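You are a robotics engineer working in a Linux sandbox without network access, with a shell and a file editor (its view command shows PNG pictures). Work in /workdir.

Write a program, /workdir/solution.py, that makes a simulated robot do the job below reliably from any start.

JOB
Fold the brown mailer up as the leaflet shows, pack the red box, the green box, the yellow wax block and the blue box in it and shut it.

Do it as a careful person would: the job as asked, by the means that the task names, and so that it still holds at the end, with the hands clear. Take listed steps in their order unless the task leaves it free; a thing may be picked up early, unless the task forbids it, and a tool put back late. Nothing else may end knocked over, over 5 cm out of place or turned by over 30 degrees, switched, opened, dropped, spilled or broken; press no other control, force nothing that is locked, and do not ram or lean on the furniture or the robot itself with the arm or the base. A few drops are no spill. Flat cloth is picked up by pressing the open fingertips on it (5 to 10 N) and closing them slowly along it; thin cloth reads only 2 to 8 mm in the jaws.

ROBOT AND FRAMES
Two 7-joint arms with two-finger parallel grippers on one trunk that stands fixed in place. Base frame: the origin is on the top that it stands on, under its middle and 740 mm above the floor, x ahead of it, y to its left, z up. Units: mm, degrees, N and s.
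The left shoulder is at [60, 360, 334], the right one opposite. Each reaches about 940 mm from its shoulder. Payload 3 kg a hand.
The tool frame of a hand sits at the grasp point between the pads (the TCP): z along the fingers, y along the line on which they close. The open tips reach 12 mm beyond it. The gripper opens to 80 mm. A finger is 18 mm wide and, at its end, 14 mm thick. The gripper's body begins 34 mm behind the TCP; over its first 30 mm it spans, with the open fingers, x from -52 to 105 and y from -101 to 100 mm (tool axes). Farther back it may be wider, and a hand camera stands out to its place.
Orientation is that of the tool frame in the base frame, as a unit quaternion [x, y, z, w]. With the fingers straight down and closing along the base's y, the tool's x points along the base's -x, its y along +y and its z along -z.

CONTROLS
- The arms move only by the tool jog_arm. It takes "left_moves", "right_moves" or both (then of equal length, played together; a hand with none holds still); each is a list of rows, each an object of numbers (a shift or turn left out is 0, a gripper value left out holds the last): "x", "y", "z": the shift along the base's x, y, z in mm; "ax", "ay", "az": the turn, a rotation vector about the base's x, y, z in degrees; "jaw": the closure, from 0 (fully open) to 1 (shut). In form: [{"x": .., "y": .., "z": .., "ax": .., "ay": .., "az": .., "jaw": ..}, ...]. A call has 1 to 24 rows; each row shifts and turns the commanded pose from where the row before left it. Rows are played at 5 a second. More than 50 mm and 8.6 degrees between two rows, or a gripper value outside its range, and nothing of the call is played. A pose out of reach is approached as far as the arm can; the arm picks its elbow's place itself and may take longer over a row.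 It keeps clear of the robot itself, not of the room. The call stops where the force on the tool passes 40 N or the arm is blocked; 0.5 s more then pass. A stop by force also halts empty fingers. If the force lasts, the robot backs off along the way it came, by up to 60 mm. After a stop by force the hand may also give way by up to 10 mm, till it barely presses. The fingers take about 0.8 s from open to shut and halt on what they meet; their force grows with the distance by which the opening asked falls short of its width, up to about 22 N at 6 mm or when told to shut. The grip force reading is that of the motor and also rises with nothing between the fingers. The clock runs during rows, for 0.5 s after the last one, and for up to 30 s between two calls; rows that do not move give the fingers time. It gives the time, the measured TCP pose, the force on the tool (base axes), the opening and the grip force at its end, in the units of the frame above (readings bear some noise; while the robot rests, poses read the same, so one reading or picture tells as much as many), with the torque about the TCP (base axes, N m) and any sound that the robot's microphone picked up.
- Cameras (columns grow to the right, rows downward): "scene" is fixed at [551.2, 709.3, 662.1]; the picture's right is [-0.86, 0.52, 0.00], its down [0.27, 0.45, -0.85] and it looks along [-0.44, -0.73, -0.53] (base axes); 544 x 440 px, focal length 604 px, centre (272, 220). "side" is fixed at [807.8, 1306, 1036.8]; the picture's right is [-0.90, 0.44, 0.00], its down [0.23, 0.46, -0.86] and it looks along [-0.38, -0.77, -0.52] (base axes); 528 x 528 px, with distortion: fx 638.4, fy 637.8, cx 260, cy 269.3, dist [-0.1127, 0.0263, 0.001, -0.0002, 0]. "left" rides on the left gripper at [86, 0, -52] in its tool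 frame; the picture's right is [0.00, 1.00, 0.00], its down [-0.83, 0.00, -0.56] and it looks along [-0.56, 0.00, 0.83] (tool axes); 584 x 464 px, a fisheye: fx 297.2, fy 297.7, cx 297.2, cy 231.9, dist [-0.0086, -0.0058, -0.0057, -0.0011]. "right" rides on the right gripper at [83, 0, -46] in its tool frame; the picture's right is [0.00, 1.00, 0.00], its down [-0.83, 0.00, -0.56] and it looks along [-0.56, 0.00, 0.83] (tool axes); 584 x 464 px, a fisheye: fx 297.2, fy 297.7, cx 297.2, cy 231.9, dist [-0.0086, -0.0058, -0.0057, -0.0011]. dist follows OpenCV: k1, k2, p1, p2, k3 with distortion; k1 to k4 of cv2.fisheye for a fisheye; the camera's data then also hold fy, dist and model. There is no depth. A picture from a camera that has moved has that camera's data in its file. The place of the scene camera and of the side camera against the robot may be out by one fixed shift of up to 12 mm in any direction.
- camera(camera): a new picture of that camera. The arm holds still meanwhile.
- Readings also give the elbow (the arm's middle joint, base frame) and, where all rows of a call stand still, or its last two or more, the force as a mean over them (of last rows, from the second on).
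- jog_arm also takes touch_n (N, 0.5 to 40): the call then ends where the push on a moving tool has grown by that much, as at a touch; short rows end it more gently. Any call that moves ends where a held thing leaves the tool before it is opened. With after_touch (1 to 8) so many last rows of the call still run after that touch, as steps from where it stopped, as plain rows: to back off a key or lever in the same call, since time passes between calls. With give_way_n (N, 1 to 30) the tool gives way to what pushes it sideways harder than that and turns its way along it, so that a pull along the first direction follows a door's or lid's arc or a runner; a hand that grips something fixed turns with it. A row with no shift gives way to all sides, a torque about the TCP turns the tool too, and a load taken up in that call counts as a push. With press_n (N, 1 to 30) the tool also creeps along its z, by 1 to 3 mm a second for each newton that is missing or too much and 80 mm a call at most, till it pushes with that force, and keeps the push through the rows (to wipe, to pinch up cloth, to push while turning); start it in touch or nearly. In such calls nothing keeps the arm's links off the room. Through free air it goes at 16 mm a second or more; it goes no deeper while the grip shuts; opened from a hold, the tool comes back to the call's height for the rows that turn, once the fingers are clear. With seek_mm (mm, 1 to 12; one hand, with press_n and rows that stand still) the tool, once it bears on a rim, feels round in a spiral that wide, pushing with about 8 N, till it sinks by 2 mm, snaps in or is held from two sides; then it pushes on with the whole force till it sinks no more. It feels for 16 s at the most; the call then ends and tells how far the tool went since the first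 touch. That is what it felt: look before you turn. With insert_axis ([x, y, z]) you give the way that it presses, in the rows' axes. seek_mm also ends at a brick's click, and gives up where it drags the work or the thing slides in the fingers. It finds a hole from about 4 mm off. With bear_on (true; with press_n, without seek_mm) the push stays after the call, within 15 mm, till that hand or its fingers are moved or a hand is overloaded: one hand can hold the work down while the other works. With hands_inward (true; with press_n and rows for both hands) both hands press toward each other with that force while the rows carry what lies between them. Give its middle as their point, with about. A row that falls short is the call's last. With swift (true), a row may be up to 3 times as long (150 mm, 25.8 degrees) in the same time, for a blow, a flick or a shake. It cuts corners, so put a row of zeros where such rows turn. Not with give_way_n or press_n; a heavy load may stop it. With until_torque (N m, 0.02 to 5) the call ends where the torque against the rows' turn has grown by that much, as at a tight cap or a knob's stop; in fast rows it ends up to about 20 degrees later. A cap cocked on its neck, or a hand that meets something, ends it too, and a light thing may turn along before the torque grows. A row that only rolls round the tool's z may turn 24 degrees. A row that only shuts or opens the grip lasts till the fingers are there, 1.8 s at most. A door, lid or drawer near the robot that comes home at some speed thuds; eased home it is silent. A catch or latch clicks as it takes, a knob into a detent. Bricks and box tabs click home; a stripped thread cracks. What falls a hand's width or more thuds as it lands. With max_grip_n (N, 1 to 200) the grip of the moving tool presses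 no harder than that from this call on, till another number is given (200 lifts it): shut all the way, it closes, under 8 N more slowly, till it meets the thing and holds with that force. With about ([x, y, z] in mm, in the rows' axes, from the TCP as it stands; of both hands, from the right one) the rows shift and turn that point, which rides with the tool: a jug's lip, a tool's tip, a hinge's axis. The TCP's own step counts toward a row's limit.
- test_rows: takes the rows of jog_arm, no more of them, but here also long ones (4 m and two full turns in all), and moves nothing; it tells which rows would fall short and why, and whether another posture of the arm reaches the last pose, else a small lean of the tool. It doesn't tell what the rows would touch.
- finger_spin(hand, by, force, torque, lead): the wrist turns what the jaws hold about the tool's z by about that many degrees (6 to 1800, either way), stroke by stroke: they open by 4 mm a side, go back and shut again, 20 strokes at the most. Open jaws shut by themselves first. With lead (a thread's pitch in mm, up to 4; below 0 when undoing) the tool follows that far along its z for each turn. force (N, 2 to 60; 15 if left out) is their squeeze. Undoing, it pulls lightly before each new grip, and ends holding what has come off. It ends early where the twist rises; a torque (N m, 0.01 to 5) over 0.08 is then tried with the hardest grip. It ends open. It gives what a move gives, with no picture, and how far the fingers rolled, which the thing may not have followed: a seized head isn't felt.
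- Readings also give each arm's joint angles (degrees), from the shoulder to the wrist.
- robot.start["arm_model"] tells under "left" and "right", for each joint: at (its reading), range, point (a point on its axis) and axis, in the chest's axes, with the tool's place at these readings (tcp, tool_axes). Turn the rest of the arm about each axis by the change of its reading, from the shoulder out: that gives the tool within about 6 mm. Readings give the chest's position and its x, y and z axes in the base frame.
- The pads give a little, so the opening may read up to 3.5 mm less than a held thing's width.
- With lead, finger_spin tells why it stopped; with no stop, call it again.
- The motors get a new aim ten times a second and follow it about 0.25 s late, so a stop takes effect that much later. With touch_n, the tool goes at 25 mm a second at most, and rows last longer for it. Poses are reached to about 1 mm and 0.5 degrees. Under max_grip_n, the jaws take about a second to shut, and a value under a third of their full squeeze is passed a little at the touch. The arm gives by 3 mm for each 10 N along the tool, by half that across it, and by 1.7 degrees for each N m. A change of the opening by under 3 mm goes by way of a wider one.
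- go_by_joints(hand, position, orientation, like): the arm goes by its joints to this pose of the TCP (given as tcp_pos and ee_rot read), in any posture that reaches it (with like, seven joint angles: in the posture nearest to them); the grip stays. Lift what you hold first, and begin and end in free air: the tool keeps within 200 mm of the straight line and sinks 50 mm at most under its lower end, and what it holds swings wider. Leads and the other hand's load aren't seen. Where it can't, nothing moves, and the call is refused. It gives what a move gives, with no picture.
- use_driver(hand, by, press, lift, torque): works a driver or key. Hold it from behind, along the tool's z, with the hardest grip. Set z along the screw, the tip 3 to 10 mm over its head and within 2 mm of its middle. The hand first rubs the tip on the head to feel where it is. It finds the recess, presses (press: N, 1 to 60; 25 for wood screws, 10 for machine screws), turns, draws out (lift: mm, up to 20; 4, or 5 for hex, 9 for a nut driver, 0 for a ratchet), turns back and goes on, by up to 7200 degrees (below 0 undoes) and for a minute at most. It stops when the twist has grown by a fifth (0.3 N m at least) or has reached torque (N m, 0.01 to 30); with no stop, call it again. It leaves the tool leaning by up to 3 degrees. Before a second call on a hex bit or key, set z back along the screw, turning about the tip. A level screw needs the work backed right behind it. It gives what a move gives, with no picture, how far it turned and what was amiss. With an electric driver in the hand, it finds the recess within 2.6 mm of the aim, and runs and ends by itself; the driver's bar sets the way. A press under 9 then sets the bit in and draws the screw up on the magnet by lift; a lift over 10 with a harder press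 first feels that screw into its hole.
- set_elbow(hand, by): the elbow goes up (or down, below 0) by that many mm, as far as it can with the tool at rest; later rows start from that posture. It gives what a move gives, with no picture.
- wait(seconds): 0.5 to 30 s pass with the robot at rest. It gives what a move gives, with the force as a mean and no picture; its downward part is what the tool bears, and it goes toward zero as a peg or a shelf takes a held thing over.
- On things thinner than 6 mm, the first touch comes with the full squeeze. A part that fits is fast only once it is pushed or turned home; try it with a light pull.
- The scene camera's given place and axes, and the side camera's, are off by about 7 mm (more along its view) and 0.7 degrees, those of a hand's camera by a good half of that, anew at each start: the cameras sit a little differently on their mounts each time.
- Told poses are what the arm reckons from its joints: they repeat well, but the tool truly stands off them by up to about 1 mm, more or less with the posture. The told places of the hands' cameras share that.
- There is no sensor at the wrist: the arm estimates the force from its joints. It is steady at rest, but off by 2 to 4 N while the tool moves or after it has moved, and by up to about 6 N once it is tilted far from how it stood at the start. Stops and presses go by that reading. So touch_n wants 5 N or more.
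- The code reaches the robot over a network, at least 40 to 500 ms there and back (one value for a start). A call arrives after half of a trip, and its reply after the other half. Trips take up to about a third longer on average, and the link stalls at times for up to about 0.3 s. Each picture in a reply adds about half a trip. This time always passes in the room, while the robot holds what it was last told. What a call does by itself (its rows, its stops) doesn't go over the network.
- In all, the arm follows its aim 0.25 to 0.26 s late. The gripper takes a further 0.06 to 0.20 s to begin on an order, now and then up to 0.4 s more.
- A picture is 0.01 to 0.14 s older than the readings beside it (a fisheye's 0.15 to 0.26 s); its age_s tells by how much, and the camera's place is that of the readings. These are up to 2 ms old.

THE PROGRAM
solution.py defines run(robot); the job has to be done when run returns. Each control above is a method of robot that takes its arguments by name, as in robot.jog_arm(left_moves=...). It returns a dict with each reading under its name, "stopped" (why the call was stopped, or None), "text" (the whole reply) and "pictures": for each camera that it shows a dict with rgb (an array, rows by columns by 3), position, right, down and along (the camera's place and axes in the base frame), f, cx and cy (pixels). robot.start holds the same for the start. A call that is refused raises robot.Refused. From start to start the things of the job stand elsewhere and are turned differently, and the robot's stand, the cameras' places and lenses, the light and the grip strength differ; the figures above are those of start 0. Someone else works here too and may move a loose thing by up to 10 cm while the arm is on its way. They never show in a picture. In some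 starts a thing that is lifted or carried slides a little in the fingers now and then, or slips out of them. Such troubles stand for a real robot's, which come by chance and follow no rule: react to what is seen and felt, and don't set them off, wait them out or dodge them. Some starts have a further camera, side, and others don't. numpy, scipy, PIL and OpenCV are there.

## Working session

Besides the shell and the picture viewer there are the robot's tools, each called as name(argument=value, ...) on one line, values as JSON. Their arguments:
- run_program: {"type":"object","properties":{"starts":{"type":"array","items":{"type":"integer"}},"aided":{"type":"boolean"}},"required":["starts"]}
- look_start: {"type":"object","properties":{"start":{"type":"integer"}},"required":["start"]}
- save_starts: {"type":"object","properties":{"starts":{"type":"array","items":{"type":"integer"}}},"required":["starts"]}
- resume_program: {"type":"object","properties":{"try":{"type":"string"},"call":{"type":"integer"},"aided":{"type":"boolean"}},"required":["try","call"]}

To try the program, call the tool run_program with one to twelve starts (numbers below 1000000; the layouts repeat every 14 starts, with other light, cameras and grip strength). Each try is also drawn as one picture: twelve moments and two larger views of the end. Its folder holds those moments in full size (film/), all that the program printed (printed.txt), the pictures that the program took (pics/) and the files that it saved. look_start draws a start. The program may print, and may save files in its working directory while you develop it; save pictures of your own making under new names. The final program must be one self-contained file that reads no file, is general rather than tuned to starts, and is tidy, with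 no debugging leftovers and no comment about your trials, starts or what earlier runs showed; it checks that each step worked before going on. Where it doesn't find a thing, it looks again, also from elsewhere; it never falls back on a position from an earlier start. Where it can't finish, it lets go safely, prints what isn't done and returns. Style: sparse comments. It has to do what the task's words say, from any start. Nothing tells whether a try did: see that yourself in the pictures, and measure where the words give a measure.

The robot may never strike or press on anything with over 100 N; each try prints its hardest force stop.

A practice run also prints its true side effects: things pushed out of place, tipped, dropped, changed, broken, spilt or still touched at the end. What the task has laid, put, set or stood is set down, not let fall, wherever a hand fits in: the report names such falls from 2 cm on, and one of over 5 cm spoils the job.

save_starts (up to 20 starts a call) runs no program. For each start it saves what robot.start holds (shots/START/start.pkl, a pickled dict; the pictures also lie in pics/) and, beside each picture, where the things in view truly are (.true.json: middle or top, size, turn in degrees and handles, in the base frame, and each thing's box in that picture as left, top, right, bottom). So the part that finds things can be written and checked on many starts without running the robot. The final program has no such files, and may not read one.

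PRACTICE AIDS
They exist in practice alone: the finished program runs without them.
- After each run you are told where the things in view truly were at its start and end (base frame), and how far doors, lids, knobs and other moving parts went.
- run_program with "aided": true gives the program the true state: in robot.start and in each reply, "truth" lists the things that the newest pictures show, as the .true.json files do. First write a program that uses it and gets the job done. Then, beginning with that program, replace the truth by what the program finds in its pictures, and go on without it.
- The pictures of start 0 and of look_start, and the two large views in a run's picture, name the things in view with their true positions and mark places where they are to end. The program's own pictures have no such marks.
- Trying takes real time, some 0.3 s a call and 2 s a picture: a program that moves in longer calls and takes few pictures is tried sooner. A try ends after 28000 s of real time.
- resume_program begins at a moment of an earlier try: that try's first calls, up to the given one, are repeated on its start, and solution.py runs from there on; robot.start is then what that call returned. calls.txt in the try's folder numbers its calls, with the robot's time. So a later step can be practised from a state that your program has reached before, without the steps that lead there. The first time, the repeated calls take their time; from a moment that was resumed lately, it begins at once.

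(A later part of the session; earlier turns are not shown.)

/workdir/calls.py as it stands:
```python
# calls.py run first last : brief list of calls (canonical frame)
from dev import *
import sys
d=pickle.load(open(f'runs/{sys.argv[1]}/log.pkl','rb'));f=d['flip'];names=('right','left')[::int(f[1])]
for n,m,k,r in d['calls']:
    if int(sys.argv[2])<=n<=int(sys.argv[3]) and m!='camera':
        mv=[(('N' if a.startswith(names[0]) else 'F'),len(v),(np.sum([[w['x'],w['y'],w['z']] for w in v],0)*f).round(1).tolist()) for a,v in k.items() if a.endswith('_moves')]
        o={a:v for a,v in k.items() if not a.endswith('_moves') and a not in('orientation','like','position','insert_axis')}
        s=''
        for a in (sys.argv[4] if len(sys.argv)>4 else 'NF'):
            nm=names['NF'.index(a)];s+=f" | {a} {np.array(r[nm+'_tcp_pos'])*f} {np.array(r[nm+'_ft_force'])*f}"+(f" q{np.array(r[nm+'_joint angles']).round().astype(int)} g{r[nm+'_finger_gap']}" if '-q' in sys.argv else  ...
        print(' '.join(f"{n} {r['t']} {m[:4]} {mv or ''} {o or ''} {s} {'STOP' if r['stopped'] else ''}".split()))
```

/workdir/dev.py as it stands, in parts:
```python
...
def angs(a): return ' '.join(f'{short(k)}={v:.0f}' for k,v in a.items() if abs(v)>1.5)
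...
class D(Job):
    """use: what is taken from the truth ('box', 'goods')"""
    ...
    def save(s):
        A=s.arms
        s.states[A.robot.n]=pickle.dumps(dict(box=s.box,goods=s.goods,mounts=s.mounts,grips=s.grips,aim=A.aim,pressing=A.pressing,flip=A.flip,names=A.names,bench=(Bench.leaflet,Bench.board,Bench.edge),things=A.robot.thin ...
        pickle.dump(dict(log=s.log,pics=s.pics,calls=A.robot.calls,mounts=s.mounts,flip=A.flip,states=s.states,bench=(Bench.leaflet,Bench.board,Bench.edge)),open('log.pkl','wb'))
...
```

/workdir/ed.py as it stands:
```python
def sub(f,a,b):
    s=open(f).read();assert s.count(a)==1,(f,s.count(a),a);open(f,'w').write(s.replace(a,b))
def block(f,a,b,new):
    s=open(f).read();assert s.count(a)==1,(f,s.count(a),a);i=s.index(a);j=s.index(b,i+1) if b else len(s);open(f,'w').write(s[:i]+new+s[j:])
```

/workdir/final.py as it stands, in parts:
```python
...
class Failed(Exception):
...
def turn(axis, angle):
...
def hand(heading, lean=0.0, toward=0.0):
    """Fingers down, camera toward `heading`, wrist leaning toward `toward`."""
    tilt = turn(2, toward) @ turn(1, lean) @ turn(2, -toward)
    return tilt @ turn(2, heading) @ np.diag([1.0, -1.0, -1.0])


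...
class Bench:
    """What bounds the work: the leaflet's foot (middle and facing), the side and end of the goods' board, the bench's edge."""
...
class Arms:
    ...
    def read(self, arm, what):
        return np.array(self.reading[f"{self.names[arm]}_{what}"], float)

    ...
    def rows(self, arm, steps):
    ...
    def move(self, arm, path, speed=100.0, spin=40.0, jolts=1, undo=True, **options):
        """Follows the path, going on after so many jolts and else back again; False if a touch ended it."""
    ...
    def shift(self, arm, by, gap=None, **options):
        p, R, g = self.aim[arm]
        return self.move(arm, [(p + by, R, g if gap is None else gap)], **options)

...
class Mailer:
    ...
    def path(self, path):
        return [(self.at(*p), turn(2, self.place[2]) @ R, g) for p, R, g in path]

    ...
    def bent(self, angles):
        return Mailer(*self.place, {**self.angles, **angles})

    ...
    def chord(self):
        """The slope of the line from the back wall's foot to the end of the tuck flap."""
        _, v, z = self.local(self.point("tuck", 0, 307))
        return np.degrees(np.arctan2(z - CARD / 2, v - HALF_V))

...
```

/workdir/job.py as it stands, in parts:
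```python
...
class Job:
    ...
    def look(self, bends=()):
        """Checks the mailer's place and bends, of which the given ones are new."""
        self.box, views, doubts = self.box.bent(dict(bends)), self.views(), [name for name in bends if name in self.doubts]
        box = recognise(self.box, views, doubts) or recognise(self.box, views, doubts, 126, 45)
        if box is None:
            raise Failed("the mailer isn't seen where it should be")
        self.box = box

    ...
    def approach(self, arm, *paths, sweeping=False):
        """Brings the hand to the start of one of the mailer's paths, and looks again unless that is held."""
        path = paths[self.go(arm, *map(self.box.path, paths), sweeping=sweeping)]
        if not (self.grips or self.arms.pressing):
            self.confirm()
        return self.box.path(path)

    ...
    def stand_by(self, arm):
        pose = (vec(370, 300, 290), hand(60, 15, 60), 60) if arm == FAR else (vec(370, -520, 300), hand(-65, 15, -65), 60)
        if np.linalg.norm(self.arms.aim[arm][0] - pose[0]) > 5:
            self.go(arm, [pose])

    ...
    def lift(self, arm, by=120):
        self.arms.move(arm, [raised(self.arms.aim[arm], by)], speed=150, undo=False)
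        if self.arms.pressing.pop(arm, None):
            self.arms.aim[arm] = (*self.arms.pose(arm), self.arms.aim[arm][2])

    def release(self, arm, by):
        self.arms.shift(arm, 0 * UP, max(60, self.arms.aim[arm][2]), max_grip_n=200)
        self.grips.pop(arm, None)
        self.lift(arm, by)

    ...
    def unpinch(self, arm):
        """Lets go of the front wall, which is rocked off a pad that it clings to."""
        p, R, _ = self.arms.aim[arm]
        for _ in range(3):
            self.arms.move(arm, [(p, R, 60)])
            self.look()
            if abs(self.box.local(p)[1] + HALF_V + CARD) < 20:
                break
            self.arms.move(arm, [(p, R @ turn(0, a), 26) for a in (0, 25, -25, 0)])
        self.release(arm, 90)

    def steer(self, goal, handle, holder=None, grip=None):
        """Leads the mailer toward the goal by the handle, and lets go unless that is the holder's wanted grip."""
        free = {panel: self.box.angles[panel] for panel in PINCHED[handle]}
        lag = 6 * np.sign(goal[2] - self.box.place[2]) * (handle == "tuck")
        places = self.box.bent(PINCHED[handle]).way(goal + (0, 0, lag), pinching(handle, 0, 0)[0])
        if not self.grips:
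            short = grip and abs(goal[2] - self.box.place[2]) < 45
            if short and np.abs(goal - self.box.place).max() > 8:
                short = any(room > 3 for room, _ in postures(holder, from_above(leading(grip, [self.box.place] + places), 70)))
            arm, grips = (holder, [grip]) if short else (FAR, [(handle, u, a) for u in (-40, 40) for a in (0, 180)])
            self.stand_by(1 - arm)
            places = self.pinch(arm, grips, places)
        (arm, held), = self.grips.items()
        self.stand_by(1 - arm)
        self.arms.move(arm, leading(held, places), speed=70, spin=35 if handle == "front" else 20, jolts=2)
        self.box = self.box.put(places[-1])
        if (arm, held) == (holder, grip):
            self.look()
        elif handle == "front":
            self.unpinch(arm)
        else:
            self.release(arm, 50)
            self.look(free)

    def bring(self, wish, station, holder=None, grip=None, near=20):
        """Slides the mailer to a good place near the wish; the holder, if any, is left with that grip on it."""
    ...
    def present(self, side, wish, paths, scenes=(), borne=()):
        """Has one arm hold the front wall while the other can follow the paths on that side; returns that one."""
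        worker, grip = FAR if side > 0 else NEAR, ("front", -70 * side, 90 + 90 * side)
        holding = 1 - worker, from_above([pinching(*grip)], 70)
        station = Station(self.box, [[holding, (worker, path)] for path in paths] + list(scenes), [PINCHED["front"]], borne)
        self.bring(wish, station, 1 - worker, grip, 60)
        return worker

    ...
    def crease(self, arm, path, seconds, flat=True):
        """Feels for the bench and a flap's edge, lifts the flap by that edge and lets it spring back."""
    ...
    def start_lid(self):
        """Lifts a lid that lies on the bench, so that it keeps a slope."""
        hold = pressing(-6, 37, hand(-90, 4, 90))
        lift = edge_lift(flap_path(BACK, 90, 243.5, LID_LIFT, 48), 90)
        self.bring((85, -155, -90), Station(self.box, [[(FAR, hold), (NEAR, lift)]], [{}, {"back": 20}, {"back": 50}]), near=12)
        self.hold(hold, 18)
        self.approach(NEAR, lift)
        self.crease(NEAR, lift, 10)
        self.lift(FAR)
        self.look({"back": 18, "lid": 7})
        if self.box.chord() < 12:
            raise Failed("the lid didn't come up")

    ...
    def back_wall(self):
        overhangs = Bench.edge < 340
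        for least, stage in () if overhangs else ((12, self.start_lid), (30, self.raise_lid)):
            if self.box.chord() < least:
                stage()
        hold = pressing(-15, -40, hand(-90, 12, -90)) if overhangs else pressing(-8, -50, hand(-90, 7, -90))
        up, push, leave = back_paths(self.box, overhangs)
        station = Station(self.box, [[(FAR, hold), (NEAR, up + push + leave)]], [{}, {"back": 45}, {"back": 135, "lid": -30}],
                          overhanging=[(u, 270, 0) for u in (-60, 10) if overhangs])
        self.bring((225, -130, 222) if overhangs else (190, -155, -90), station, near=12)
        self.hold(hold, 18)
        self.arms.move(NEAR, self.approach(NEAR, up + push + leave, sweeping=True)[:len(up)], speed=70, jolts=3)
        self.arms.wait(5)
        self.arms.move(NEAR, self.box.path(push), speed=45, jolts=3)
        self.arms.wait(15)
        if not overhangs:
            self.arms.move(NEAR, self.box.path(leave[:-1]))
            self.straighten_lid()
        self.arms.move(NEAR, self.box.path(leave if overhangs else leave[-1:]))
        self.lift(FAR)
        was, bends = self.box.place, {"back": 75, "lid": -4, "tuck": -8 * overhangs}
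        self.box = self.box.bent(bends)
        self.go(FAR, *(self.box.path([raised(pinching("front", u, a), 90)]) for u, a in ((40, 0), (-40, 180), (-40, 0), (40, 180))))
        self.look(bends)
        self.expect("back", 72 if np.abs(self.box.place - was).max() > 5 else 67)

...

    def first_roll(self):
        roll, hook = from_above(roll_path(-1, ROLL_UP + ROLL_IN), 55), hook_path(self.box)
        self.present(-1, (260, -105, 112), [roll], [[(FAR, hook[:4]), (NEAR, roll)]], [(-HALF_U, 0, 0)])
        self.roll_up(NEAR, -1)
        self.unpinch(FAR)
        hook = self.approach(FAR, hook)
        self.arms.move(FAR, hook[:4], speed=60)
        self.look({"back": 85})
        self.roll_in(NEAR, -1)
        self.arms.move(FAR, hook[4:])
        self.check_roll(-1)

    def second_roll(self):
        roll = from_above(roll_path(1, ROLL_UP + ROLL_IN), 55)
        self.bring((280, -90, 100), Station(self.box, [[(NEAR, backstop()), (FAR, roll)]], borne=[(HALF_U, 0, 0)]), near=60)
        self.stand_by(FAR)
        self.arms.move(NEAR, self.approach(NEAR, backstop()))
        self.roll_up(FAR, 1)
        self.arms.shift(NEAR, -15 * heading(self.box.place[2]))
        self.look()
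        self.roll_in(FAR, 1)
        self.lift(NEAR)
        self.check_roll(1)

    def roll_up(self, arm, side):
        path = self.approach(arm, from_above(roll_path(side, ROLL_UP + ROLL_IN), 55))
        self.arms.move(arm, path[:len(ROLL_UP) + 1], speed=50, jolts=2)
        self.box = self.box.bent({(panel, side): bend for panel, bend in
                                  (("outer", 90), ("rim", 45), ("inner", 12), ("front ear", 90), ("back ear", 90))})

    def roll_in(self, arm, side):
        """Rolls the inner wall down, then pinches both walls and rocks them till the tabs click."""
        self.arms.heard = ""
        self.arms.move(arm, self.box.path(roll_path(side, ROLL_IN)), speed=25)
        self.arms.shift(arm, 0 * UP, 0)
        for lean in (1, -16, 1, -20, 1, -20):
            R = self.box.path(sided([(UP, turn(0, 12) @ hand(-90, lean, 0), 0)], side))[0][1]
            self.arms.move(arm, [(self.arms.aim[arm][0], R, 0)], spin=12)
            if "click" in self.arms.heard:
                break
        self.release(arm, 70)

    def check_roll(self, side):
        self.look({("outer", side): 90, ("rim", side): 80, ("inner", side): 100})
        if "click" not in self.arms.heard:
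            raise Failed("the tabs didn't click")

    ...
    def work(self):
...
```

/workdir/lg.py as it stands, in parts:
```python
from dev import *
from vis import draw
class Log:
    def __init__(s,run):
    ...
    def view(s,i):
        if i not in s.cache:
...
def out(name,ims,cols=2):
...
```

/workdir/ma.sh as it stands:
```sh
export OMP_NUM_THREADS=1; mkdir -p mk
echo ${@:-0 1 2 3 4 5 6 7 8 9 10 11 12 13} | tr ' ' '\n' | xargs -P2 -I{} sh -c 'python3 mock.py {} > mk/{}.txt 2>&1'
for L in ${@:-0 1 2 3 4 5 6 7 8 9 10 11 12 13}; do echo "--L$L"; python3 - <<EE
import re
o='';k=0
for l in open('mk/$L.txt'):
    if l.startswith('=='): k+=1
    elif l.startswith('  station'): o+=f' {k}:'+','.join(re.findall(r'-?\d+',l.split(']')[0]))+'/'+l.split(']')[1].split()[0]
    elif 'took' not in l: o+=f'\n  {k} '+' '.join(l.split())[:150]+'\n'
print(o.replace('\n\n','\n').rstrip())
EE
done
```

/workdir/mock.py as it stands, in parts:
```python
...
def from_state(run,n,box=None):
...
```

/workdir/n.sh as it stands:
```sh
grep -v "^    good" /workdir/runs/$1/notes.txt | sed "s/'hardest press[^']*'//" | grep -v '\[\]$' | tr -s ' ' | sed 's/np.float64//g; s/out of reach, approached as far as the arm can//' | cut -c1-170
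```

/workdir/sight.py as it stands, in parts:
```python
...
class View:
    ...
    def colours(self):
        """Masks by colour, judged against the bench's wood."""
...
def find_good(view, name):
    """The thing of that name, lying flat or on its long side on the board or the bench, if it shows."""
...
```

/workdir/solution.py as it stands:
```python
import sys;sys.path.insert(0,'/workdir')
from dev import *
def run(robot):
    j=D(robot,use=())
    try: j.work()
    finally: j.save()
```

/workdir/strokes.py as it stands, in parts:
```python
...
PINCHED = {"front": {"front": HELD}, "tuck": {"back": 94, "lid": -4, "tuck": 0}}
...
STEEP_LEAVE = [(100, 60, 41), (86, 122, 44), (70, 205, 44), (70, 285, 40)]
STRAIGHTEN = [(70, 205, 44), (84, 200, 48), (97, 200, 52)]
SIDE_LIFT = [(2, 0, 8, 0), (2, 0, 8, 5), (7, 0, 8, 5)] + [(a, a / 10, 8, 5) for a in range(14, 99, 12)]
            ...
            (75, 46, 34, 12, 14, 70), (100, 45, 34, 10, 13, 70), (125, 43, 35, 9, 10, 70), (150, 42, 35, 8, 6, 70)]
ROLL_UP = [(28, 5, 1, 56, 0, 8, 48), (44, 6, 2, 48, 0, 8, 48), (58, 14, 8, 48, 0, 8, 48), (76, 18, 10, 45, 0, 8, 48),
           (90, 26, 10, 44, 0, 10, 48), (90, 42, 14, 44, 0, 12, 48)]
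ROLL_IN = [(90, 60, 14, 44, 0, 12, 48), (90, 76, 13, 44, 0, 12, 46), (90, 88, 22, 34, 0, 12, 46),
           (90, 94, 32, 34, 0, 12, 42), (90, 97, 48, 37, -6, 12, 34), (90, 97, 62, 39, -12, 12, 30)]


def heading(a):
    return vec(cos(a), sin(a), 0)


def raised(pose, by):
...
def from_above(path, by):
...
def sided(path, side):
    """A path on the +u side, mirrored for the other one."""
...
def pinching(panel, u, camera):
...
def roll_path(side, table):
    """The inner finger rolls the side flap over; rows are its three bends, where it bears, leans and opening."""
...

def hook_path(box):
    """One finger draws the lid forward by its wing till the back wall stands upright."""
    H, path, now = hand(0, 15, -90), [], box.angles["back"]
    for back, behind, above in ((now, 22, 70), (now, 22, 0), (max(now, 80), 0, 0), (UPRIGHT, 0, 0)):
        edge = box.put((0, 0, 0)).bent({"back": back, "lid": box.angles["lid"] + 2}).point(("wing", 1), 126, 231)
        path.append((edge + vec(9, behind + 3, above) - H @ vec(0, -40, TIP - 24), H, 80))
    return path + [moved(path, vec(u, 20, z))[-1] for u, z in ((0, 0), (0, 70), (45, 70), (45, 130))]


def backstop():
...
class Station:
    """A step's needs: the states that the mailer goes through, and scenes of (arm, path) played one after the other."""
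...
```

```bash
cd /workdir && cat > t.py <<'E'
from ed import *
sub('strokes.py','(84, 200, 48), (97, 200, 52)]','(82, 200, 48), (93, 200, 52)]')
block('strokes.py','ROLL_UP = [','\n\n\ndef heading','''ROLL_UP = [(28, 5, 1, 56, 0, 8, 48), (44, 6, 2, 48, 0, 8, 48), (58, 14, 8, 48, 0, 8, 48), (76, 18, 10, 45, 0, 8, 48),
           (90, 26, 10, 44, 0, 10, 48), (90, 42, 14, 44, 0, 13, 48)]
ROLL_IN = [(90, 60, 14, 44, 0, 16, 48), (90, 76, 13, 44, 0, 16, 46), (90, 88, 22, 34, 0, 16, 46),
           (90, 94, 32, 34, 0, 16, 42), (90, 97, 48, 37, -6, 16, 34), (90, 97, 62, 39, -12, 16, 30)]''')
sub('strokes.py','''def hook_path(box):''','''def roll_rows(box, side):
    """The rows that roll the flap up and in; one that is already curled is taken where it stands, with wider jaws."""
    outer, rim, inner = (box.angles[panel, side] for panel in ("outer", "rim", "inner"))
    if rim + inner < 30:
        return ROLL_UP, ROLL_IN
    rest = [(*row[:6], 70 if row[2] < 30 else row[6]) for row in ROLL_IN[:-1] if row[1] + row[2] > rim + inner + 8]
    return [(outer - 8, rim - 4, inner - 4, 44, 0, 13, 70), (90, rim, inner + 4, 44, 0, 13, 70)], rest + ROLL_IN[-1:]


def whole_roll(box, side):
    up, down = roll_rows(box, side)
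    return from_above(roll_path(side, up + down), 55)


def hook_path(box):''')
block('job.py','    def first_roll(self):','    def check_roll','''    def first_roll(self):
        roll, hook = whole_roll(self.box, -1), hook_path(self.box)
        self.present(-1, (260, -105, 112), [roll], [[(FAR, hook[:4]), (NEAR, roll)]], [(-HALF_U, 0, 0)])
        rest = self.roll_up(NEAR, -1)
        self.unpinch(FAR)
        hook = self.approach(FAR, hook)
        self.arms.move(FAR, hook[:4], speed=60)
        self.look({"back": 85})
        self.roll_in(NEAR, -1, rest)
        self.arms.move(FAR, hook[4:])
        self.check_roll(-1)

    def second_roll(self):
        station = Station(self.box, [[(NEAR, backstop()), (FAR, whole_roll(self.box, 1))]], borne=[(HALF_U, 0, 0)])
        self.bring((280, -90, 100), station, near=60)
        self.stand_by(FAR)
        self.arms.move(NEAR, self.approach(NEAR, backstop()))
        rest = self.roll_up(FAR, 1)
        self.arms.shift(NEAR, -15 * heading(self.box.place[2]))
        self.look()
        self.roll_in(FAR, 1, rest)
        self.lift(NEAR)
        self.check_roll(1)

    def roll_up(self, arm, side):
        """Sets the side wall upright and starts to curl it; returns the rows that are left."""
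        up, rest = roll_rows(self.box, side)
        self.arms.move(arm, self.approach(arm, whole_roll(self.box, side))[:len(up) + 1], speed=50, jolts=2)
        bends = zip(("front ear", "back ear", "outer", "rim", "inner"), (90, 90, *up[-1]))
        self.box = self.box.bent({(panel, side): bend for panel, bend in bends})
        return rest

    def roll_in(self, arm, side, rows):
        """Rolls the inner wall down, then pinches both walls and rocks them till the tabs click."""
        self.arms.heard = ""
        self.arms.move(arm, self.box.path(roll_path(side, rows)), speed=25)
        self.arms.shift(arm, 0 * UP, 0)
        for lean in (1, -16, 1, -20, 1, -20):
            R = self.box.path(sided([(UP, turn(0, rows[-1][5]) @ hand(-90, lean, 0), 0)], side))[0][1]
            self.arms.move(arm, [(self.arms.aim[arm][0], R, 0)], spin=12)
            if "click" in self.arms.heard:
                break
        self.release(arm, 70)

''')
sub('job.py','''        lag = 6 * np.sign(goal[2] - self.box.place[2]) * (handle == "tuck")
        places = self.box.bent(PINCHED[handle]).way(goal + (0, 0, lag), pinching(handle, 0, 0)[0])''','''        places = self.box.bent(PINCHED[handle]).way(goal, pinching(handle, 0, 0)[0])''')
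sub('job.py','''        self.crease(NEAR, lift, 10)
        self.lift(FAR)
        self.look({"back": 18, "lid": 7})
        if self.box.chord() < 12:
            raise Failed("the lid didn't come up")''','''        for _ in range(3):
            self.crease(NEAR, lift, 10)
            self.look({"back": 17, "lid": 5})
            if self.box.chord() >= 12:
                return self.lift(FAR)
        raise Failed("the lid didn't come up")''')
E
python3 t.py; cat > t.py <<'E'
from mock import *
for run,n in (('075_start15',469),('075_start18',487),('075_start26',568)):
    j=from_state(run,n);j.box=j.box.bent({'lid':-5});print(j.box.place,angs(j.box.angles));j.first_roll()
    j.box=j.box.bent({('outer',1):51,('rim',1):49,('inner',1):6});j.second_roll()
    j.box=j.box.bent({('outer',1):78,('rim',1):70,('inner',1):60});j.second_roll()
E
python3 t.py & ./ma.sh 4 ; wait; python3 calls.py 075_start26 64 76 -q | cut -c1-250
```

```text
[253. -85. 110.] front=86 back=76 lid=-5 fe+=83 be+=82 outer+=47 fe-=84 be-=81 outer-=51 rim-=50
  station [ 260. -105.  112.] 6.4 25s
  plan N 0 [ 298.4 -189.1   42.6] 6
  station [265. -79.  94.] 12.0 2s
[ 256. -104.  110.] front=86 back=77 lid=-5 fe+=83 be+=81 outer+=46 rim+=3 fe-=85 be-=81 outer-=52 rim-=49 inner-=6
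  station [ 260. -105.  112.] 6.4 30s
  plan N 0 [ 298.4 -189.1   42.6] 6
  station [265. -79.  94.] 12.0 1s
[255. -88. 109.] front=85 back=76 lid=-5 tuck=4 fe+=84 be+=82 outer+=47 wing+=3 fe-=83 be-=82 outer-=51 rim-=48 inner-=7
  station [ 260. -105.  112.] 6.4 21s
  plan N 0 [ 298.4 -189.1   42.6] 6
  station [280. -90.  88.] 12.0 2s
--L4
 2:66,-110,-96/7.5 2:114,-143,-96/12.0 2:179,-155,-96/12.0 3:210,-120,78/7.7
  3 way [([210.0, -120.0, 78.0], 5)]
  3 steered [ 167.4 -165.4 -44. ]
  3 way [([210.0, -120.0, 78.0], 5)]
  3 steered [ 187.1 -108.4 25.1]
  3 way [([210.0, -120.0, 78.0], 5)]
  3 steered [ 192.2 -111. 72. ]
 3:214,-132,72/7.7 4:250,-161,94/12.0 6:205,0,102/7.3
  6 way [([205.0, 0.0, 102.0], 1)]
  6 way [([205.0, 0.0, 102.0], 1)]
 7:267,-131,106/11.9 8:260,-105,112/6.4
  8 plan N 0 [ 298.4 -189.1 42.6] 7
  8 MOCK tight 261 N 2 2 [ 306.8 -215.6 121.2] [ 20. -14. 12. 170. 8. 33. -178.] {'leaf': 2, 'slack': 4}
 9:280,-87,88/12.0 10:238,-45,-86/7.4
  19 The mailer is folded, packed and shut.
  19 1045.6 474Traceback (most recent call last):
  File "/workdir/calls.py", line 11, in <module>
    nm=names['NF'.index(a)];s+=f" | {a} {np.array(r[nm+'_tcp_pos'])*f} {np.array(r[nm+'_ft_force'])*f}"+(f" q{np.array(r[nm+'_joint angles']).round().astype(int)} g{r[nm+'_finger_gap']}" if '-q' in sys.argv else '')
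             ~~~~~~~~~~^^^
ValueError: substring not found
```

```bash
cd /workdir && python3 - <<'E'
from ed import *
s=open('strokes.py').read();i=s.index('ROLL_IN = ');j=s.index('\n\n\n',i)
s=s[:i]+s[i:j].replace(' 16, ',' 14, ')+s[j:];open('strokes.py','w').write(s)
sub('job.py','self.box.chord() >= 12','self.box.chord() >= 7');sub('job.py','((12, self.start_lid)','((7, self.start_lid)')
E
cat > s_dev.py <<'E'
import sys;sys.path.insert(0,'/workdir')
from dev import *
def inject(j,name,times=1,when=lambda *a:True):
    f=getattr(j,name);left=[times]
    def g(*a,**k):
        if left[0] and when(*a): left[0]-=1;raise Failed('INJECTED')
        return f(*a,**k)
    setattr(j,name,g)
def run(robot):
    j=D(robot,use=())
    if j.start==28: inject(j,'roll_in',1,lambda a,s,r:s<0);inject(j,'roll_in',1,lambda a,s,r:s>0)
    try: j.work()
    finally: j.save()
E
cp s_dev.py solution.py
```

```text
(no output)
```

run_program(starts=[29,32,40,28], aided=true)

```text
start 29: the program ran to its end; ended at 1337 s after 708 calls; force stops 1, the hardest at 40 N; side effects: order bearings was dropped, not set down; blue box was let fall 7 cm into its place; picture: runs/076_start29/film.png
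truly, at the start (base frame, mm): brown mailer middle [134.0, 179.0, 2.0], turned -81.0 degrees; red box middle [200.0, -151.0, 22.0], turned -92.0 degrees; brown mailer inside top [138.0, 179.0, 3.0], turned -81.0 degrees; green box middle [268.0, -153.0, 22.0], turned -92.0 degrees; yellow wax block middle [68.0, -147.0, 21.0], turned -92.0 degrees; blue box middle [133.0, -149.0, 21.0], turned -92.0 degrees; mailer leaflet middle [548.0, 160.0, 133.0], turned -91.0 degrees; brown mailer tuck flap middle [411.0, 222.0, 2.0], turned to -0.0 degrees (shut 90.0, open 0.0); teal t-shirt middle [476.0, -338.0, 35.0], its own corners (two of the hem, then the upper outer ends) [[481.0, -257.0, 2.0], [499.0, -333.0, 1.0], [378.0, -354.0, 1.0], [549.0, -277.0, 3.0]], the middle of its top edge [424.0, -430.0, 2.0], 17% lying open; brown mailer right lid wing middle [341.0, 94.0, 2.0], turned to 0.0 degrees (shut 90.0, open 0.0); brown mailer lid middle [322.0, 208.0, 2.0], turned to 0.0 degrees (shut 90.0, open 0.0); brown mailer left lid wing middle [305.0, 322.0, 2.0], turned to 0.0 degrees (shut 90.0, open 0.0); brown mailer right back ear middle [247.0, 66.0, 2.0], turned to 0.0 degrees (shut 90.0, open 0.0); brown mailer back wall middle [229.0, 193.0, 2.0], turned to -0.0 degrees (shut 90.0, open 0.0)
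truly, at the end (base frame, mm): brown mailer middle [239.0, 43.0, 2.0], turned -94.0 degrees; red box middle [237.0, -18.0, 13.0], turned -4.0 degrees; brown mailer inside top [243.0, 43.0, 3.0], turned -94.0 degrees; green box middle [240.0, 17.0, 13.0], turned -4.0 degrees; yellow wax block middle [242.0, 53.0, 12.0], turned -4.0 degrees; blue box middle [139.0, -148.0, 21.0], turned -94.0 degrees; red towel middle [175.0, -559.0, 19.0], its own corners [[79.0, -610.0, 18.0], [104.0, -478.0, 3.0], [114.0, -481.0, 18.0], [199.0, -631.0, 41.0]], 29% lying open; brown mailer left lid wing middle [321.0, 153.0, 128.0], turned to 3.0 degrees (shut 90.0, open 0.0)
truly, parts that move: brown mailer tuck flap turns from 90 (shut) to 0 (open) degrees: -0 at the start, -1.5 to 4.9 on the way, -1.4 at the end; brown mailer right lid wing turns from 90 (shut) to 0 (open) degrees: 0 at the start, -0.6 to 1.5 on the way, -0.5 at the end; brown mailer lid turns from 90 (shut) to 0 (open) degrees: 0 at the start, -32.5 to 22.5 on the way, -1.2 at the end; brown mailer left lid wing turns from 90 (shut) to 0 (open) degrees: 0 at the start, -0.9 to 14.8 on the way, 3 at the end; brown mailer right back ear turns from 90 (shut) to 0 (open) degrees: 0 at the start, -1.8 to 143.3 on the way, 89.5 at the end; brown mailer back wall turns from 90 (shut) to 0 (open) degrees: -0 at the start, -0 to 135.2 on the way, 85 at the end; brown mailer right inner wall turns from 90 (shut) to 0 (open) degrees: 0 at the start, 0 to 111 on the way, 99.4 at the end; brown mailer right wall top turns from 90 (shut) to 0 (open) degrees: 0 at the start, 0 to 97.8 on the way, 79.8 at the end
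While packing the yellow wax block, the left arm stopped (left hand): the held thing left the tool; the commanded pose is now the measured one; trying again.
While packing the blue box, the blue box isn't in the hand; trying again.
While packing the blue box, the left arm finds no free way; trying again.
While packing the blue box, the left arm finds no free way; trying again.
Stopped: the left arm finds no free way. Not done: packing the blue box, bending the wings, bending the tuck flap, folding the wings in, bending the lid, shutting the lid.

start 32: the program ran to its end; ended at 539 s after 279 calls; force stops 9, the hardest at 57 N; side effects: none; picture: runs/076_start32/film.png
truly, at the start (base frame, mm): brown mailer middle [50.0, 169.0, 2.0], turned -84.0 degrees; red box middle [141.0, -206.0, 22.0], turned -87.0 degrees; brown mailer inside top [54.0, 170.0, 3.0], turned -84.0 degrees; green box middle [209.0, -203.0, 22.0], turned -87.0 degrees; yellow wax block middle [10.0, -212.0, 21.0], turned -87.0 degrees; blue box middle [74.0, -209.0, 21.0], turned -87.0 degrees; mailer leaflet middle [522.0, 81.0, 133.0], turned -79.0 degrees; teal t-shirt middle [426.0, -388.0, 35.0], its own corners (two of the hem, then the upper outer ends) [[431.0, -307.0, 2.0], [449.0, -383.0, 1.0], [328.0, -404.0, 1.0], [499.0, -327.0, 3.0]], the middle of its top edge [374.0, -480.0, 2.0], 17% lying open; yellow cloth middle [338.0, -612.0, 13.0], its own corners [[389.0, -664.0, 5.0], [432.0, -559.0, 1.0], [262.0, -519.0, 1.0], [246.0, -716.0, 1.0]], 40% lying open; red towel middle [125.0, -609.0, 19.0], its own corners [[29.0, -660.0, 18.0], [54.0, -528.0, 3.0], [64.0, -531.0, 18.0], [149.0, -681.0, 41.0]], 29% lying open; brown mailer right lid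 wing middle [252.0, 75.0, 2.0], turned to 0.0 degrees (shut 90.0, open 0.0); brown mailer tuck flap middle [329.0, 199.0, 2.0], turned to -0.0 degrees (shut 90.0, open 0.0)
truly, at the end (base frame, mm): brown mailer middle [111.0, 160.0, 2.0], turned -87.0 degrees; red box middle [141.0, -206.0, 22.0], turned -87.0 degrees; brown mailer inside top [115.0, 160.0, 3.0], turned -87.0 degrees; green box middle [209.0, -203.0, 22.0], turned -87.0 degrees; yellow wax block middle [10.0, -212.0, 21.0], turned -87.0 degrees; blue box middle [74.0, -209.0, 21.0], turned -87.0 degrees; teal t-shirt middle [426.0, -388.0, 35.0], its own corners (two of the hem, then the upper outer ends) [[431.0, -307.0, 2.0], [449.0, -383.0, 1.0], [328.0, -404.0, 1.0], [499.0, -327.0, 3.0]], the middle of its top edge [374.0, -480.0, 2.0], 17% lying open; brown mailer left lid wing middle [224.0, 281.0, 102.0], turned to 0.1 degrees (shut 90.0, open 0.0); brown mailer tuck flap middle [236.0, 166.0, 191.0], turned to -2.2 degrees (shut 90.0, open 0.0); brown mailer left back ear middle [192.0, 293.0, 19.0], turned to 0.1 degrees (shut 90.0, open 0.0); order board middle [104.0, -207.0, 6.0], turned -87.0 degrees; brown mailer right lid wing middle [235.0, 51.0, 102.0], turned to 0.1 degrees (shut 90.0, open 0.0); brown mailer lid middle [229.0, 166.0, 101.0], turned to 50.0 degrees (shut 90.0, open 0.0)
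truly, parts that move: brown mailer right lid wing turns from 90 (shut) to 0 (open) degrees: 0 at the start, 0 to 0.1 on the way, 0.1 at the end; brown mailer tuck flap turns from 90 (shut) to 0 (open) degrees: -0 at the start, -2.3 to 4.8 on the way, -2.2 at the end; brown mailer lid turns from 90 (shut) to 0 (open) degrees: 0 at the start, 0 to 72.9 on the way, 50 at the end; brown mailer left lid wing turns from 90 (shut) to 0 (open) degrees: 0 at the start, 0 to 0.1 on the way, 0.1 at the end; brown mailer back wall turns from 90 (shut) to 0 (open) degrees: -0 at the start, -0 to 86.8 on the way, 36.3 at the end; brown mailer right back ear turns from 90 (shut) to 0 (open) degrees: 0 at the start, 0 to 0.1 on the way, 0 at the end; brown mailer left back ear turns from 90 (shut) to 0 (open) degrees: 0 at the start, 0 to 0.2 on the way, 0.1 at the end; brown mailer right outer wall turns from 90 (shut) to 0 (open) degrees: 0 at the start, 0 to 0.2 on the way, 0.1 at the end
While raising the back wall, the left arm stopped in row 5 (left hand): the force on the tool passed its limit at 47 N (the readings are from after the stop); the commanded pose is now the measured one; trying again.
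While raising the back wall, the left arm stopped in row 5 (right hand): the force on the tool passed its limit at 40 N (the readings are from after the stop); the commanded pose is now the measured one; trying again.
While raising the back wall, the right arm finds no free way; trying again.
Stopped: the right arm finds no free way. Not done: raising the back wall, raising the front wall, folding a pair of ears in, raising a side wall, rolling a side wall in, turning the mailer for packing, packing the red box, packing the green box, packing the yellow wax block, packing the blue box, bending the wings, bending the tuck flap, folding the wings in, bending the lid, shutting the lid.

start 40: the program ran to its end; ended at 1538 s after 839 calls; force stops 2, the hardest at 40 N; side effects: none; picture: runs/076_start40/film.png
truly, at the start (base frame, mm): brown mailer middle [42.0, 193.0, 2.0], turned -92.0 degrees; red box middle [151.0, -174.0, 22.0], turned -81.0 degrees; brown mailer inside top [46.0, 193.0, 3.0], turned -92.0 degrees; green box middle [218.0, -163.0, 22.0], turned -81.0 degrees; yellow wax block middle [21.0, -195.0, 21.0], turned -81.0 degrees; blue box middle [85.0, -184.0, 21.0], turned -81.0 degrees; mailer leaflet middle [506.0, 104.0, 133.0], turned -105.0 degrees; teal t-shirt middle [426.0, -388.0, 35.0], its own corners (two of the hem, then the upper outer ends) [[431.0, -307.0, 2.0], [449.0, -383.0, 1.0], [328.0, -404.0, 1.0], [499.0, -327.0, 3.0]], the middle of its top edge [374.0, -480.0, 2.0], 17% lying open; brown mailer tuck flap middle [322.0, 183.0, 2.0], turned to -0.0 degrees (shut 90.0, open 0.0); brown mailer right lid wing middle [229.0, 71.0, 2.0], turned to 0.0 degrees (shut 90.0, open 0.0); brown mailer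 lid middle [232.0, 186.0, 2.0], turned to 0.0 degrees (shut 90.0, open 0.0); yellow cloth middle [338.0, -612.0, 13.0], its own corners [[388.0, -664.0, 5.0], [432.0, -559.0, 1.0], [262.0, -520.0, 1.0], [246.0, -716.0, 1.0]], 40% lying open
truly, at the end (base frame, mm): brown mailer right wall top middle [207.0, -54.0, 64.0], turned to 93.3 degrees (shut 90.0, open 0.0); brown mailer right lid wing middle [207.0, -46.0, 39.0], turned to 89.0 degrees (shut 90.0, open 0.0); brown mailer back wall middle [279.0, 40.0, 33.0], turned to 91.2 degrees (shut 90.0, open 0.0); brown mailer lid middle [216.0, 46.0, 62.0], turned to 90.9 degrees (shut 90.0, open 0.0); brown mailer right outer wall middle [207.0, -57.0, 33.0], turned to 89.6 degrees (shut 90.0, open 0.0); brown mailer right inner wall middle [207.0, -50.0, 33.0], turned to 86.1 degrees (shut 90.0, open 0.0); brown mailer right front ear middle [169.0, -50.0, 34.0], turned to 89.5 degrees (shut 90.0, open 0.0); brown mailer left wall top middle [226.0, 146.0, 65.0], turned to 90.2 degrees (shut 90.0, open 0.0); brown mailer front wall middle [150.0, 52.0, 33.0], turned to 85.6 degrees (shut 90.0, open 0.0); brown mailer tuck flap middle [155.0, 52.0, 32.0], turned to 88.6 degrees (shut 90.0, open 0.0); mailer leaflet middle [521.0, 100.0, 133.0], turned -103.0 degrees; brown mailer left lid wing middle [225.0, 138.0, 39.0], turned to 89.0 degrees (shut 90.0, open 0.0); brown mailer left inner wall middle [225.0, 142.0, 34.0], turned to 89.2 degrees (shut 90.0, open 0.0); brown mailer left front ear middle [188.0, 149.0, 34.0], turned to 89.5 degrees (shut 90.0, open 0.0); brown mailer left outer wall middle [226.0, 149.0, 33.0], turned to 89.6 degrees (shut 90.0, open 0.0); order board middle [115.0, -181.0, 6.0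], turned -81.0 degrees
truly, parts that move: brown mailer tuck flap turns from 90 (shut) to 0 (open) degrees: -0 at the start, -2 to 107.2 on the way, 88.6 at the end; brown mailer right lid wing turns from 90 (shut) to 0 (open) degrees: 0 at the start, -1.1 to 136.2 on the way, 89 at the end; brown mailer lid turns from 90 (shut) to 0 (open) degrees: 0 at the start, -38.4 to 90.9 on the way, 90.9 at the end; brown mailer left lid wing turns from 90 (shut) to 0 (open) degrees: 0 at the start, 0 to 139.6 on the way, 89 at the end; brown mailer back wall turns from 90 (shut) to 0 (open) degrees: -0 at the start, -0 to 134.6 on the way, 91.2 at the end; brown mailer right back ear turns from 90 (shut) to 0 (open) degrees: 0 at the start, -1.4 to 142.9 on the way, 89.6 at the end; brown mailer left back ear turns from 90 (shut) to 0 (open) degrees: 0 at the start, -0.8 to 142.8 on the way, 89.6 at the end; brown mailer right outer wall turns from 90 (shut) to 0 (open) degrees: 0 at the start, 0 to 91.5 on the way, 89.6 at the end
While raising the back wall, the back panel is bent by 70 degrees; trying again.
While rolling a side wall in, the left arm stopped in row 13 (left hand): the arm was blocked (forearm on something outside); the commanded pose is now the measured one; trying again.
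The mailer is folded, packed and shut.

start 28: the program ran to its end; ended at 1265 s after 682 calls; force stops 0; side effects: none; picture: runs/076_start28/film.png
truly, at the start (base frame, mm): brown mailer middle [142.0, -195.0, 2.0], turned 87.0 degrees; red box middle [97.0, 179.0, 22.0], turned 89.0 degrees; brown mailer inside top [138.0, -195.0, 3.0], turned 87.0 degrees; green box middle [29.0, 179.0, 22.0], turned 89.0 degrees; yellow wax block middle [229.0, 177.0, 21.0], turned 89.0 degrees; blue box middle [164.0, 178.0, 21.0], turned 89.0 degrees
truly, at the end (base frame, mm): brown mailer middle [235.0, -45.0, 2.0], turned -84.0 degrees; brown mailer left wall top middle [224.0, 55.0, 65.0], turned to 90.0 degrees (shut 90.0, open 0.0); brown mailer back wall middle [298.0, -38.0, 33.0], turned to 91.2 degrees (shut 90.0, open 0.0); brown mailer lid middle [235.0, -45.0, 62.0], turned to 90.9 degrees (shut 90.0, open 0.0); brown mailer left inner wall middle [225.0, 51.0, 34.0], turned to 89.3 degrees (shut 90.0, open 0.0); brown mailer left outer wall middle [224.0, 58.0, 33.0], turned to 89.6 degrees (shut 90.0, open 0.0); brown mailer right wall top middle [245.0, -144.0, 64.0], turned to 93.6 degrees (shut 90.0, open 0.0); brown mailer front wall middle [169.0, -52.0, 33.0], turned to 85.5 degrees (shut 90.0, open 0.0); brown mailer tuck flap middle [173.0, -51.0, 32.0], turned to 88.6 degrees (shut 90.0, open 0.0); brown mailer right lid wing middle [244.0, -137.0, 39.0], turned to 89.0 degrees (shut 90.0, open 0.0); brown mailer right inner wall middle [245.0, -141.0, 33.0], turned to 85.7 degrees (shut 90.0, open 0.0); brown mailer right outer wall middle [245.0, -148.0, 33.0], turned to 89.6 degrees (shut 90.0, open 0.0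); order board middle [134.0, 178.0, 6.0], turned 89.0 degrees
truly, parts that move: brown mailer front wall turns from 90 (shut) to 0 (open) degrees: 0 at the start, -1.8 to 145.1 on the way, 85.5 at the end; brown mailer left front ear turns from 90 (shut) to 0 (open) degrees: -0 at the start, -23.4 to 141.2 on the way, 89.5 at the end; brown mailer right front ear turns from 90 (shut) to 0 (open) degrees: -0 at the start, -24.4 to 143.3 on the way, 89.5 at the end; brown mailer right outer wall turns from 90 (shut) to 0 (open) degrees: 0 at the start, 0 to 90.4 on the way, 89.6 at the end; brown mailer right wall top turns from 90 (shut) to 0 (open) degrees: 0 at the start, 0 to 96.2 on the way, 93.6 at the end; brown mailer right inner wall turns from 90 (shut) to 0 (open) degrees: 0 at the start, 0 to 117.2 on the way, 85.7 at the end; brown mailer left outer wall turns from 90 (shut) to 0 (open) degrees: 0 at the start, 0 to 90.8 on the way, 89.6 at the end; brown mailer right back ear turns from 90 (shut) to 0 (open) degrees: 0 at the start, -5.3 to 139.3 on the way, 89.6 at the end
While rolling a side wall in, INJECTED; trying again.
While rolling a side wall in, INJECTED; trying again.
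The mailer is folded, packed and shut.
```

```bash
cd /workdir; sed -n '/== turning/,$p' runs/076_start29/notes.txt | sed 's/np.float64//g' | tr -s ' ' | cut -c1-170 | head -70; cat calls.py
```

```text
== turning the mailer for packing 501
#509 t1003 pinch/steer/bring [ 264. -109. 88.] 
#517 t1020 unpinch/steer/bring/turn_round [238. -44. -86.] 
 saw [-1.7 -0.4 0.2] 0.67
== packing the red box 521
 good red box [200. 151. 22.] [-197.5 -21.7 22. ] -92.0 0
 saw 0.86 (array([ 1.1, 1.3, -0.1]), (-0.3))
#537 t1053 approach/pack [238. -44. -86.] 
 saw [ 1.1 -1.1 0.1] 0.68
 good red box [238. -3. 13.] [-42.1 1.9 13. ] -4.0 0
 saw 0.87 (array([ 1.4, 0. , -1.5]), (0.1))
== packing the green box 545
 good green box [268. 153. 22.] [-195.6 42.9 22. ] -92.0 0
 saw 0.86 (array([ 1.3, 1.1, -0.1]), (-0.6))
#560 t1085 approach/pack [239. -43. -86.] 
 good green box [240. -17. 13.] [-26.7 2.5 13. ] -4.0 0
 saw 0.9 (array([ 1.4, -0. , -1.5]), (0.2))
== packing the yellow wax block 568
 good yellow wax block [ 69. 147. 21.] [-201.9 -156.9 21. ] -92.0 0
 saw 0.76 (array([ 0.3, 0.5, -0.1]), (0.3))
 ! 578 go_by_joints ['stopped (left hand): the held thing left the tool']
WITHDRAW the left arm stopped (left hand): the held thing left the tool; the commanded pose is now the measured one
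#599 t1141 find_mailer [239. -43. -86.] 
 good yellow wax block [ 59. 142. 21.] [-197.2 -166.8 21. ] -91.0 0
 saw 0.76 (array([ 0.7, 0.6, -0.1]), (0.6))
#616 t1179 approach/pack [239. -43. -86.] 
 good yellow wax block [242. -53. 12.] [ 9.4 2.2 12. ] -4.0 0
 saw 0.74 (array([ 1.6, -0.8, -1.5]), (-0.3))
== packing the blue box 624
 good blue box [133. 149. 21.] [-199.6 -92.8 21. ] -92.0 0
 saw 0.86 (array([ 1. , 0.5, -0.1]), (0.2))
 ! 632 jog_arm ['stopped in row 5 (left hand): the held thing left the tool']
WITHDRAW the blue box isn't in the hand
#653 t1232 find_mailer [239. -43. -86.] 
 good blue box [139. 148. 21.] [-197.8 -86.5 21. ] -94.0 0
 saw 0.61 (array([-512.2, -23.3, -0. ]), (-3.0))
WITHDRAW the left arm finds no free way
#679 t1279 find_mailer [239. -43. -86.] 
WITHDRAW the left arm finds no free way
#702 t1318 find_mailer [239. -43. -86.] 
WITHDRAW None
# calls.py run first last : brief list of calls (canonical frame)
from dev import *
import sys
d=pickle.load(open(f'runs/{sys.argv[1]}/log.pkl','rb'));f=d['flip'];names=('right','left')[::int(f[1])]
for n,m,k,r in d['calls']:
    if int(sys.argv[2])<=n<=int(sys.argv[3]) and m!='camera':
        mv=[(('N' if a.startswith(names[0]) else 'F'),len(v),(np.sum([[w['x'],w['y'],w['z']] for w in v],0)*f).round(1).tolist()) for a,v in k.items() if a.endswith('_moves')]
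        o={a:v for a,v in k.items() if not a.endswith('_moves') and a not in('orientation','like','position','insert_axis')}
        s=''
        for a in (sys.argv[4] if len(sys.argv)>4 else 'NF'):
            nm=names['NF'.index(a)];s+=f" | {a} {np.array(r[nm+'_tcp_pos'])*f} {np.array(r[nm+'_ft_force'])*f}"+(f" q{np.array(r[nm+'_joint angles']).round().astype(int)} g{r[nm+'_finger_gap']}" if '-q' in sys.argv else '')
        print(' '.join(f"{n} {r['t']} {m[:4]} {mv or ''} {o or ''} {s} {'STOP' if r['stopped'] else ''}".split()))
```

```bash
cd /workdir && python3 calls.py 076_start29 574 582 N -q | cut -c1-200; python3 calls.py 076_start29 629 636 N -q | cut -c1-200; python3 - <<'E'
from lg import *
L=Log('076_start29')
for c in L.d['calls']:
    if c[0] in (531,532,533,576,577,578,631,632): print(c[0],c[3].get('left_finger_force'),c[3].get('left_finger_gap'),[l for l in c[3]['text'].split('\n') if not l.startswith(('t:','left','right','chest','hardest'))])
E
grep -l "left the tool" runs/*/notes.txt; grep -h "left the tool" runs/0[67]*/notes.txt | cut -c1-140
```

```text
575 1107.8 jog_ [('N', 6, [-7.9, 0.4, -106.1])] | N [ 69.7 147.6 31.2] [ 0.2 1.4 -2. ] q[ 34 44 50 129 -62 37 38] g53.2
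576 1109.9 jog_ [('N', 3, [0.0, -0.0, 0.0])] {'max_grip_n': 15} | N [ 69.1 147.5 31.1] [-0.1 1. -1.9] q[ 34 44 50 129 -62 37 38] g34.5
577 1111.5 jog_ [('N', 5, [0.0, -0.0, 90.0])] | N [ 69.1 146.7 121.1] [-0.4 1.6 -3.4] q[ 22 34 64 133 -48 42 30] g30.1
578 1112.5 go_b {'hand': 'left'} | N [ 69.2 147.7 121.2] [ 0.5 -0. -3. ] q[ 22 34 64 133 -48 42 30] g4.2 STOP
579 1113.3 jog_ [('F', 1, [0.0, -0.0, 0.0])] {'max_grip_n': 200} | N [ 69.2 147.8 121.2] [ 0. -0.2 -2.5] q[ 22 34 64 133 -48 42 30] g0.0
580 1114.8 jog_ [('F', 4, [0.0, -0.0, 110.0])] | N [ 69.1 147.7 121.2] [ 0. 0.2 -2.4] q[ 22 34 64 133 -48 42 30] g0.0
581 1116.6 jog_ [('N', 3, [0.0, -0.0, 0.0])] {'max_grip_n': 200} | N [ 69.2 147.7 121. ] [ 0.4 0.3 -2.2] q[ 23 34 64 133 -48 42 30] g59.8
582 1118.0 jog_ [('N', 4, [0.0, -0.0, 110.0])] | N [ 68.9 147.4 231.9] [-1.3 1.6 -3.2] q[ 3 27 89 132 -34 53 21] g59.8
630 1200.3 jog_ [('N', 6, [7.5, 1.4, -78.6])] | N [133.5 150. 31.2] [-0.1 1.7 -1.1] q[ 79 28 2 132 -3 19 -8] g48.2
631 1202.3 jog_ [('N', 3, [0.0, -0.0, 0.0])] {'max_grip_n': 15} | N [134. 149.6 30.3] [-0.8 1.7 -1. ] q[ 79 28 2 132 -3 19 -8] g29.7
632 1204.9 jog_ [('N', 5, [0.0, -0.0, 90.0])] | N [134.2 149.1 120.4] [-0.6 1.8 -1.9] q[ 77 15 4 135 -2 30 -9] g0.0 STOP
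633 1205.7 jog_ [('N', 1, [-0.2, 0.4, 0.5])] | N [134.2 149.1 120.3] [-0.7 1.7 -2. ] q[ 77 15 4 135 -2 30 -9] g0.0
634 1206.5 jog_ [('F', 1, [0.0, -0.0, 0.0])] {'max_grip_n': 200} | N [134.2 149.1 120.3] [-0.9 1.6 -2.1] q[ 77 15 4 135 -2 30 -9] g0.0
635 1207.9 jog_ [('F', 4, [0.0, -0.0, 110.0])] | N [134.2 149.1 120.3] [-1.1 1.3 -2.2] q[ 77 15 4 135 -2 30 -9] g0.0
636 1209.8 jog_ [('N', 3, [0.0, -0.0, 0.0])] {'max_grip_n': 200} | N [134.3 149. 120.2] [-0.9 1.4 -2.4] q[ 77 15 4 135 -2 30 -9] g60.1
531 13.2 35.6 ['stops so far: 1, the hardest at 40 N']
532 13.1 35.6 ['stops so far: 1, the hardest at 40 N']
533 12.9 35.6 ['stops so far: 1, the hardest at 40 N']
576 12.7 34.5 ['stops so far: 1, the hardest at 40 N']
577 0.1 30.1 ['stops so far: 1, the hardest at 40 N']
578 0.1 4.2 ['stops so far: 1, the hardest at 40 N', 'stopped (left hand): the held thing left the tool; the commanded pose is now the measured one']
631 13.8 29.7 ['stops so far: 1, the hardest at 40 N']
632 17.6 0.0 ['stops so far: 1, the hardest at 40 N', 'stopped in row 5 (left hand): the held thing left the tool; the commanded pose is now the measured one']
runs/070_start2/notes.txt
runs/076_start29/notes.txt
  ! 419 go_by_joints ['heard: thud', 'stopped (right hand): the held thing left the tool']
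WITHDRAW the right arm stopped (right hand): the held thing left the tool; the commanded pose is now the measured one
  ! 578 go_by_joints ['stopped (left hand): the held thing left the tool']
WITHDRAW the left arm stopped (left hand): the held thing left the tool; the commanded pose is now the measured one
  ! 632 jog_arm ['stopped in row 5 (left hand): the held thing left the tool']
```

```bash
cd /workdir && cat lg.py | head -40; cat > t.py <<'E'
from lg import *
import sight
L=Log('076_start29');e=[e for e in L.d['log'] if e['kind']=='good'][-1]
Bench.leaflet,Bench.board,Bench.edge=L.d['bench']
v=L.view(e['view']);bb=sight.best_block
def f(*a):
    r=bb(*a);print(r[0],r[1].middle,r[1].yaw);return r
sight.best_block=f;sight.find_good(v,'blue box')
out('s',[v.rgb,np.dstack([v.colours['blue']*255]*3).astype(np.uint8)],2)
E
python3 t.py
```

```text
from dev import *
from vis import draw
class Log:
    def __init__(s,run):
        s.run=run;s.d=pickle.load(open(f'/workdir/runs/{run}/log.pkl','rb'));s.log=s.d['log'];s.mounts=s.d['mounts'];s.flip=s.d['flip'];s.cache={}
        s.boxes=[e for e in s.log if e['kind']=='box'];s.goods=[e for e in s.log if e['kind']=='good'];s.env()
    def env(s): Bench.leaflet,Bench.board,Bench.edge=s.d['bench'];Bench.board=(*Bench.board,320)[:3]
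    def view(s,i):
        if i not in s.cache:
            if len(s.cache)>12: s.cache.clear()
            p=s.d['pics'][i];s.cache[i]=View({**p['pic'],'rgb':cv2.imdecode(p['png'],1)},s.mounts[p['arm']],allballs(p['q'],p['gap']))
        return s.cache[i]
    def views(s,e): return [s.view(i) for i in e['views']]
    def at(s,n): return [e for e in s.boxes if e['n']==n][0]
def out(name,ims,cols=2):
    h,w=max(a.shape[0] for a in ims),max(a.shape[1] for a in ims);S=np.zeros((h*((len(ims)+cols-1)//cols),w*cols,3),np.uint8)
    for i,a in enumerate(ims): S[i//cols*h:i//cols*h+a.shape[0],i%cols*w:i%cols*w+a.shape[1]]=a
    cv2.imwrite(f'/workdir/v/{name}.png',S[...,::-1])
0.606906205324867 [-373.2  124.7   21. ] 90.99991945297974
```

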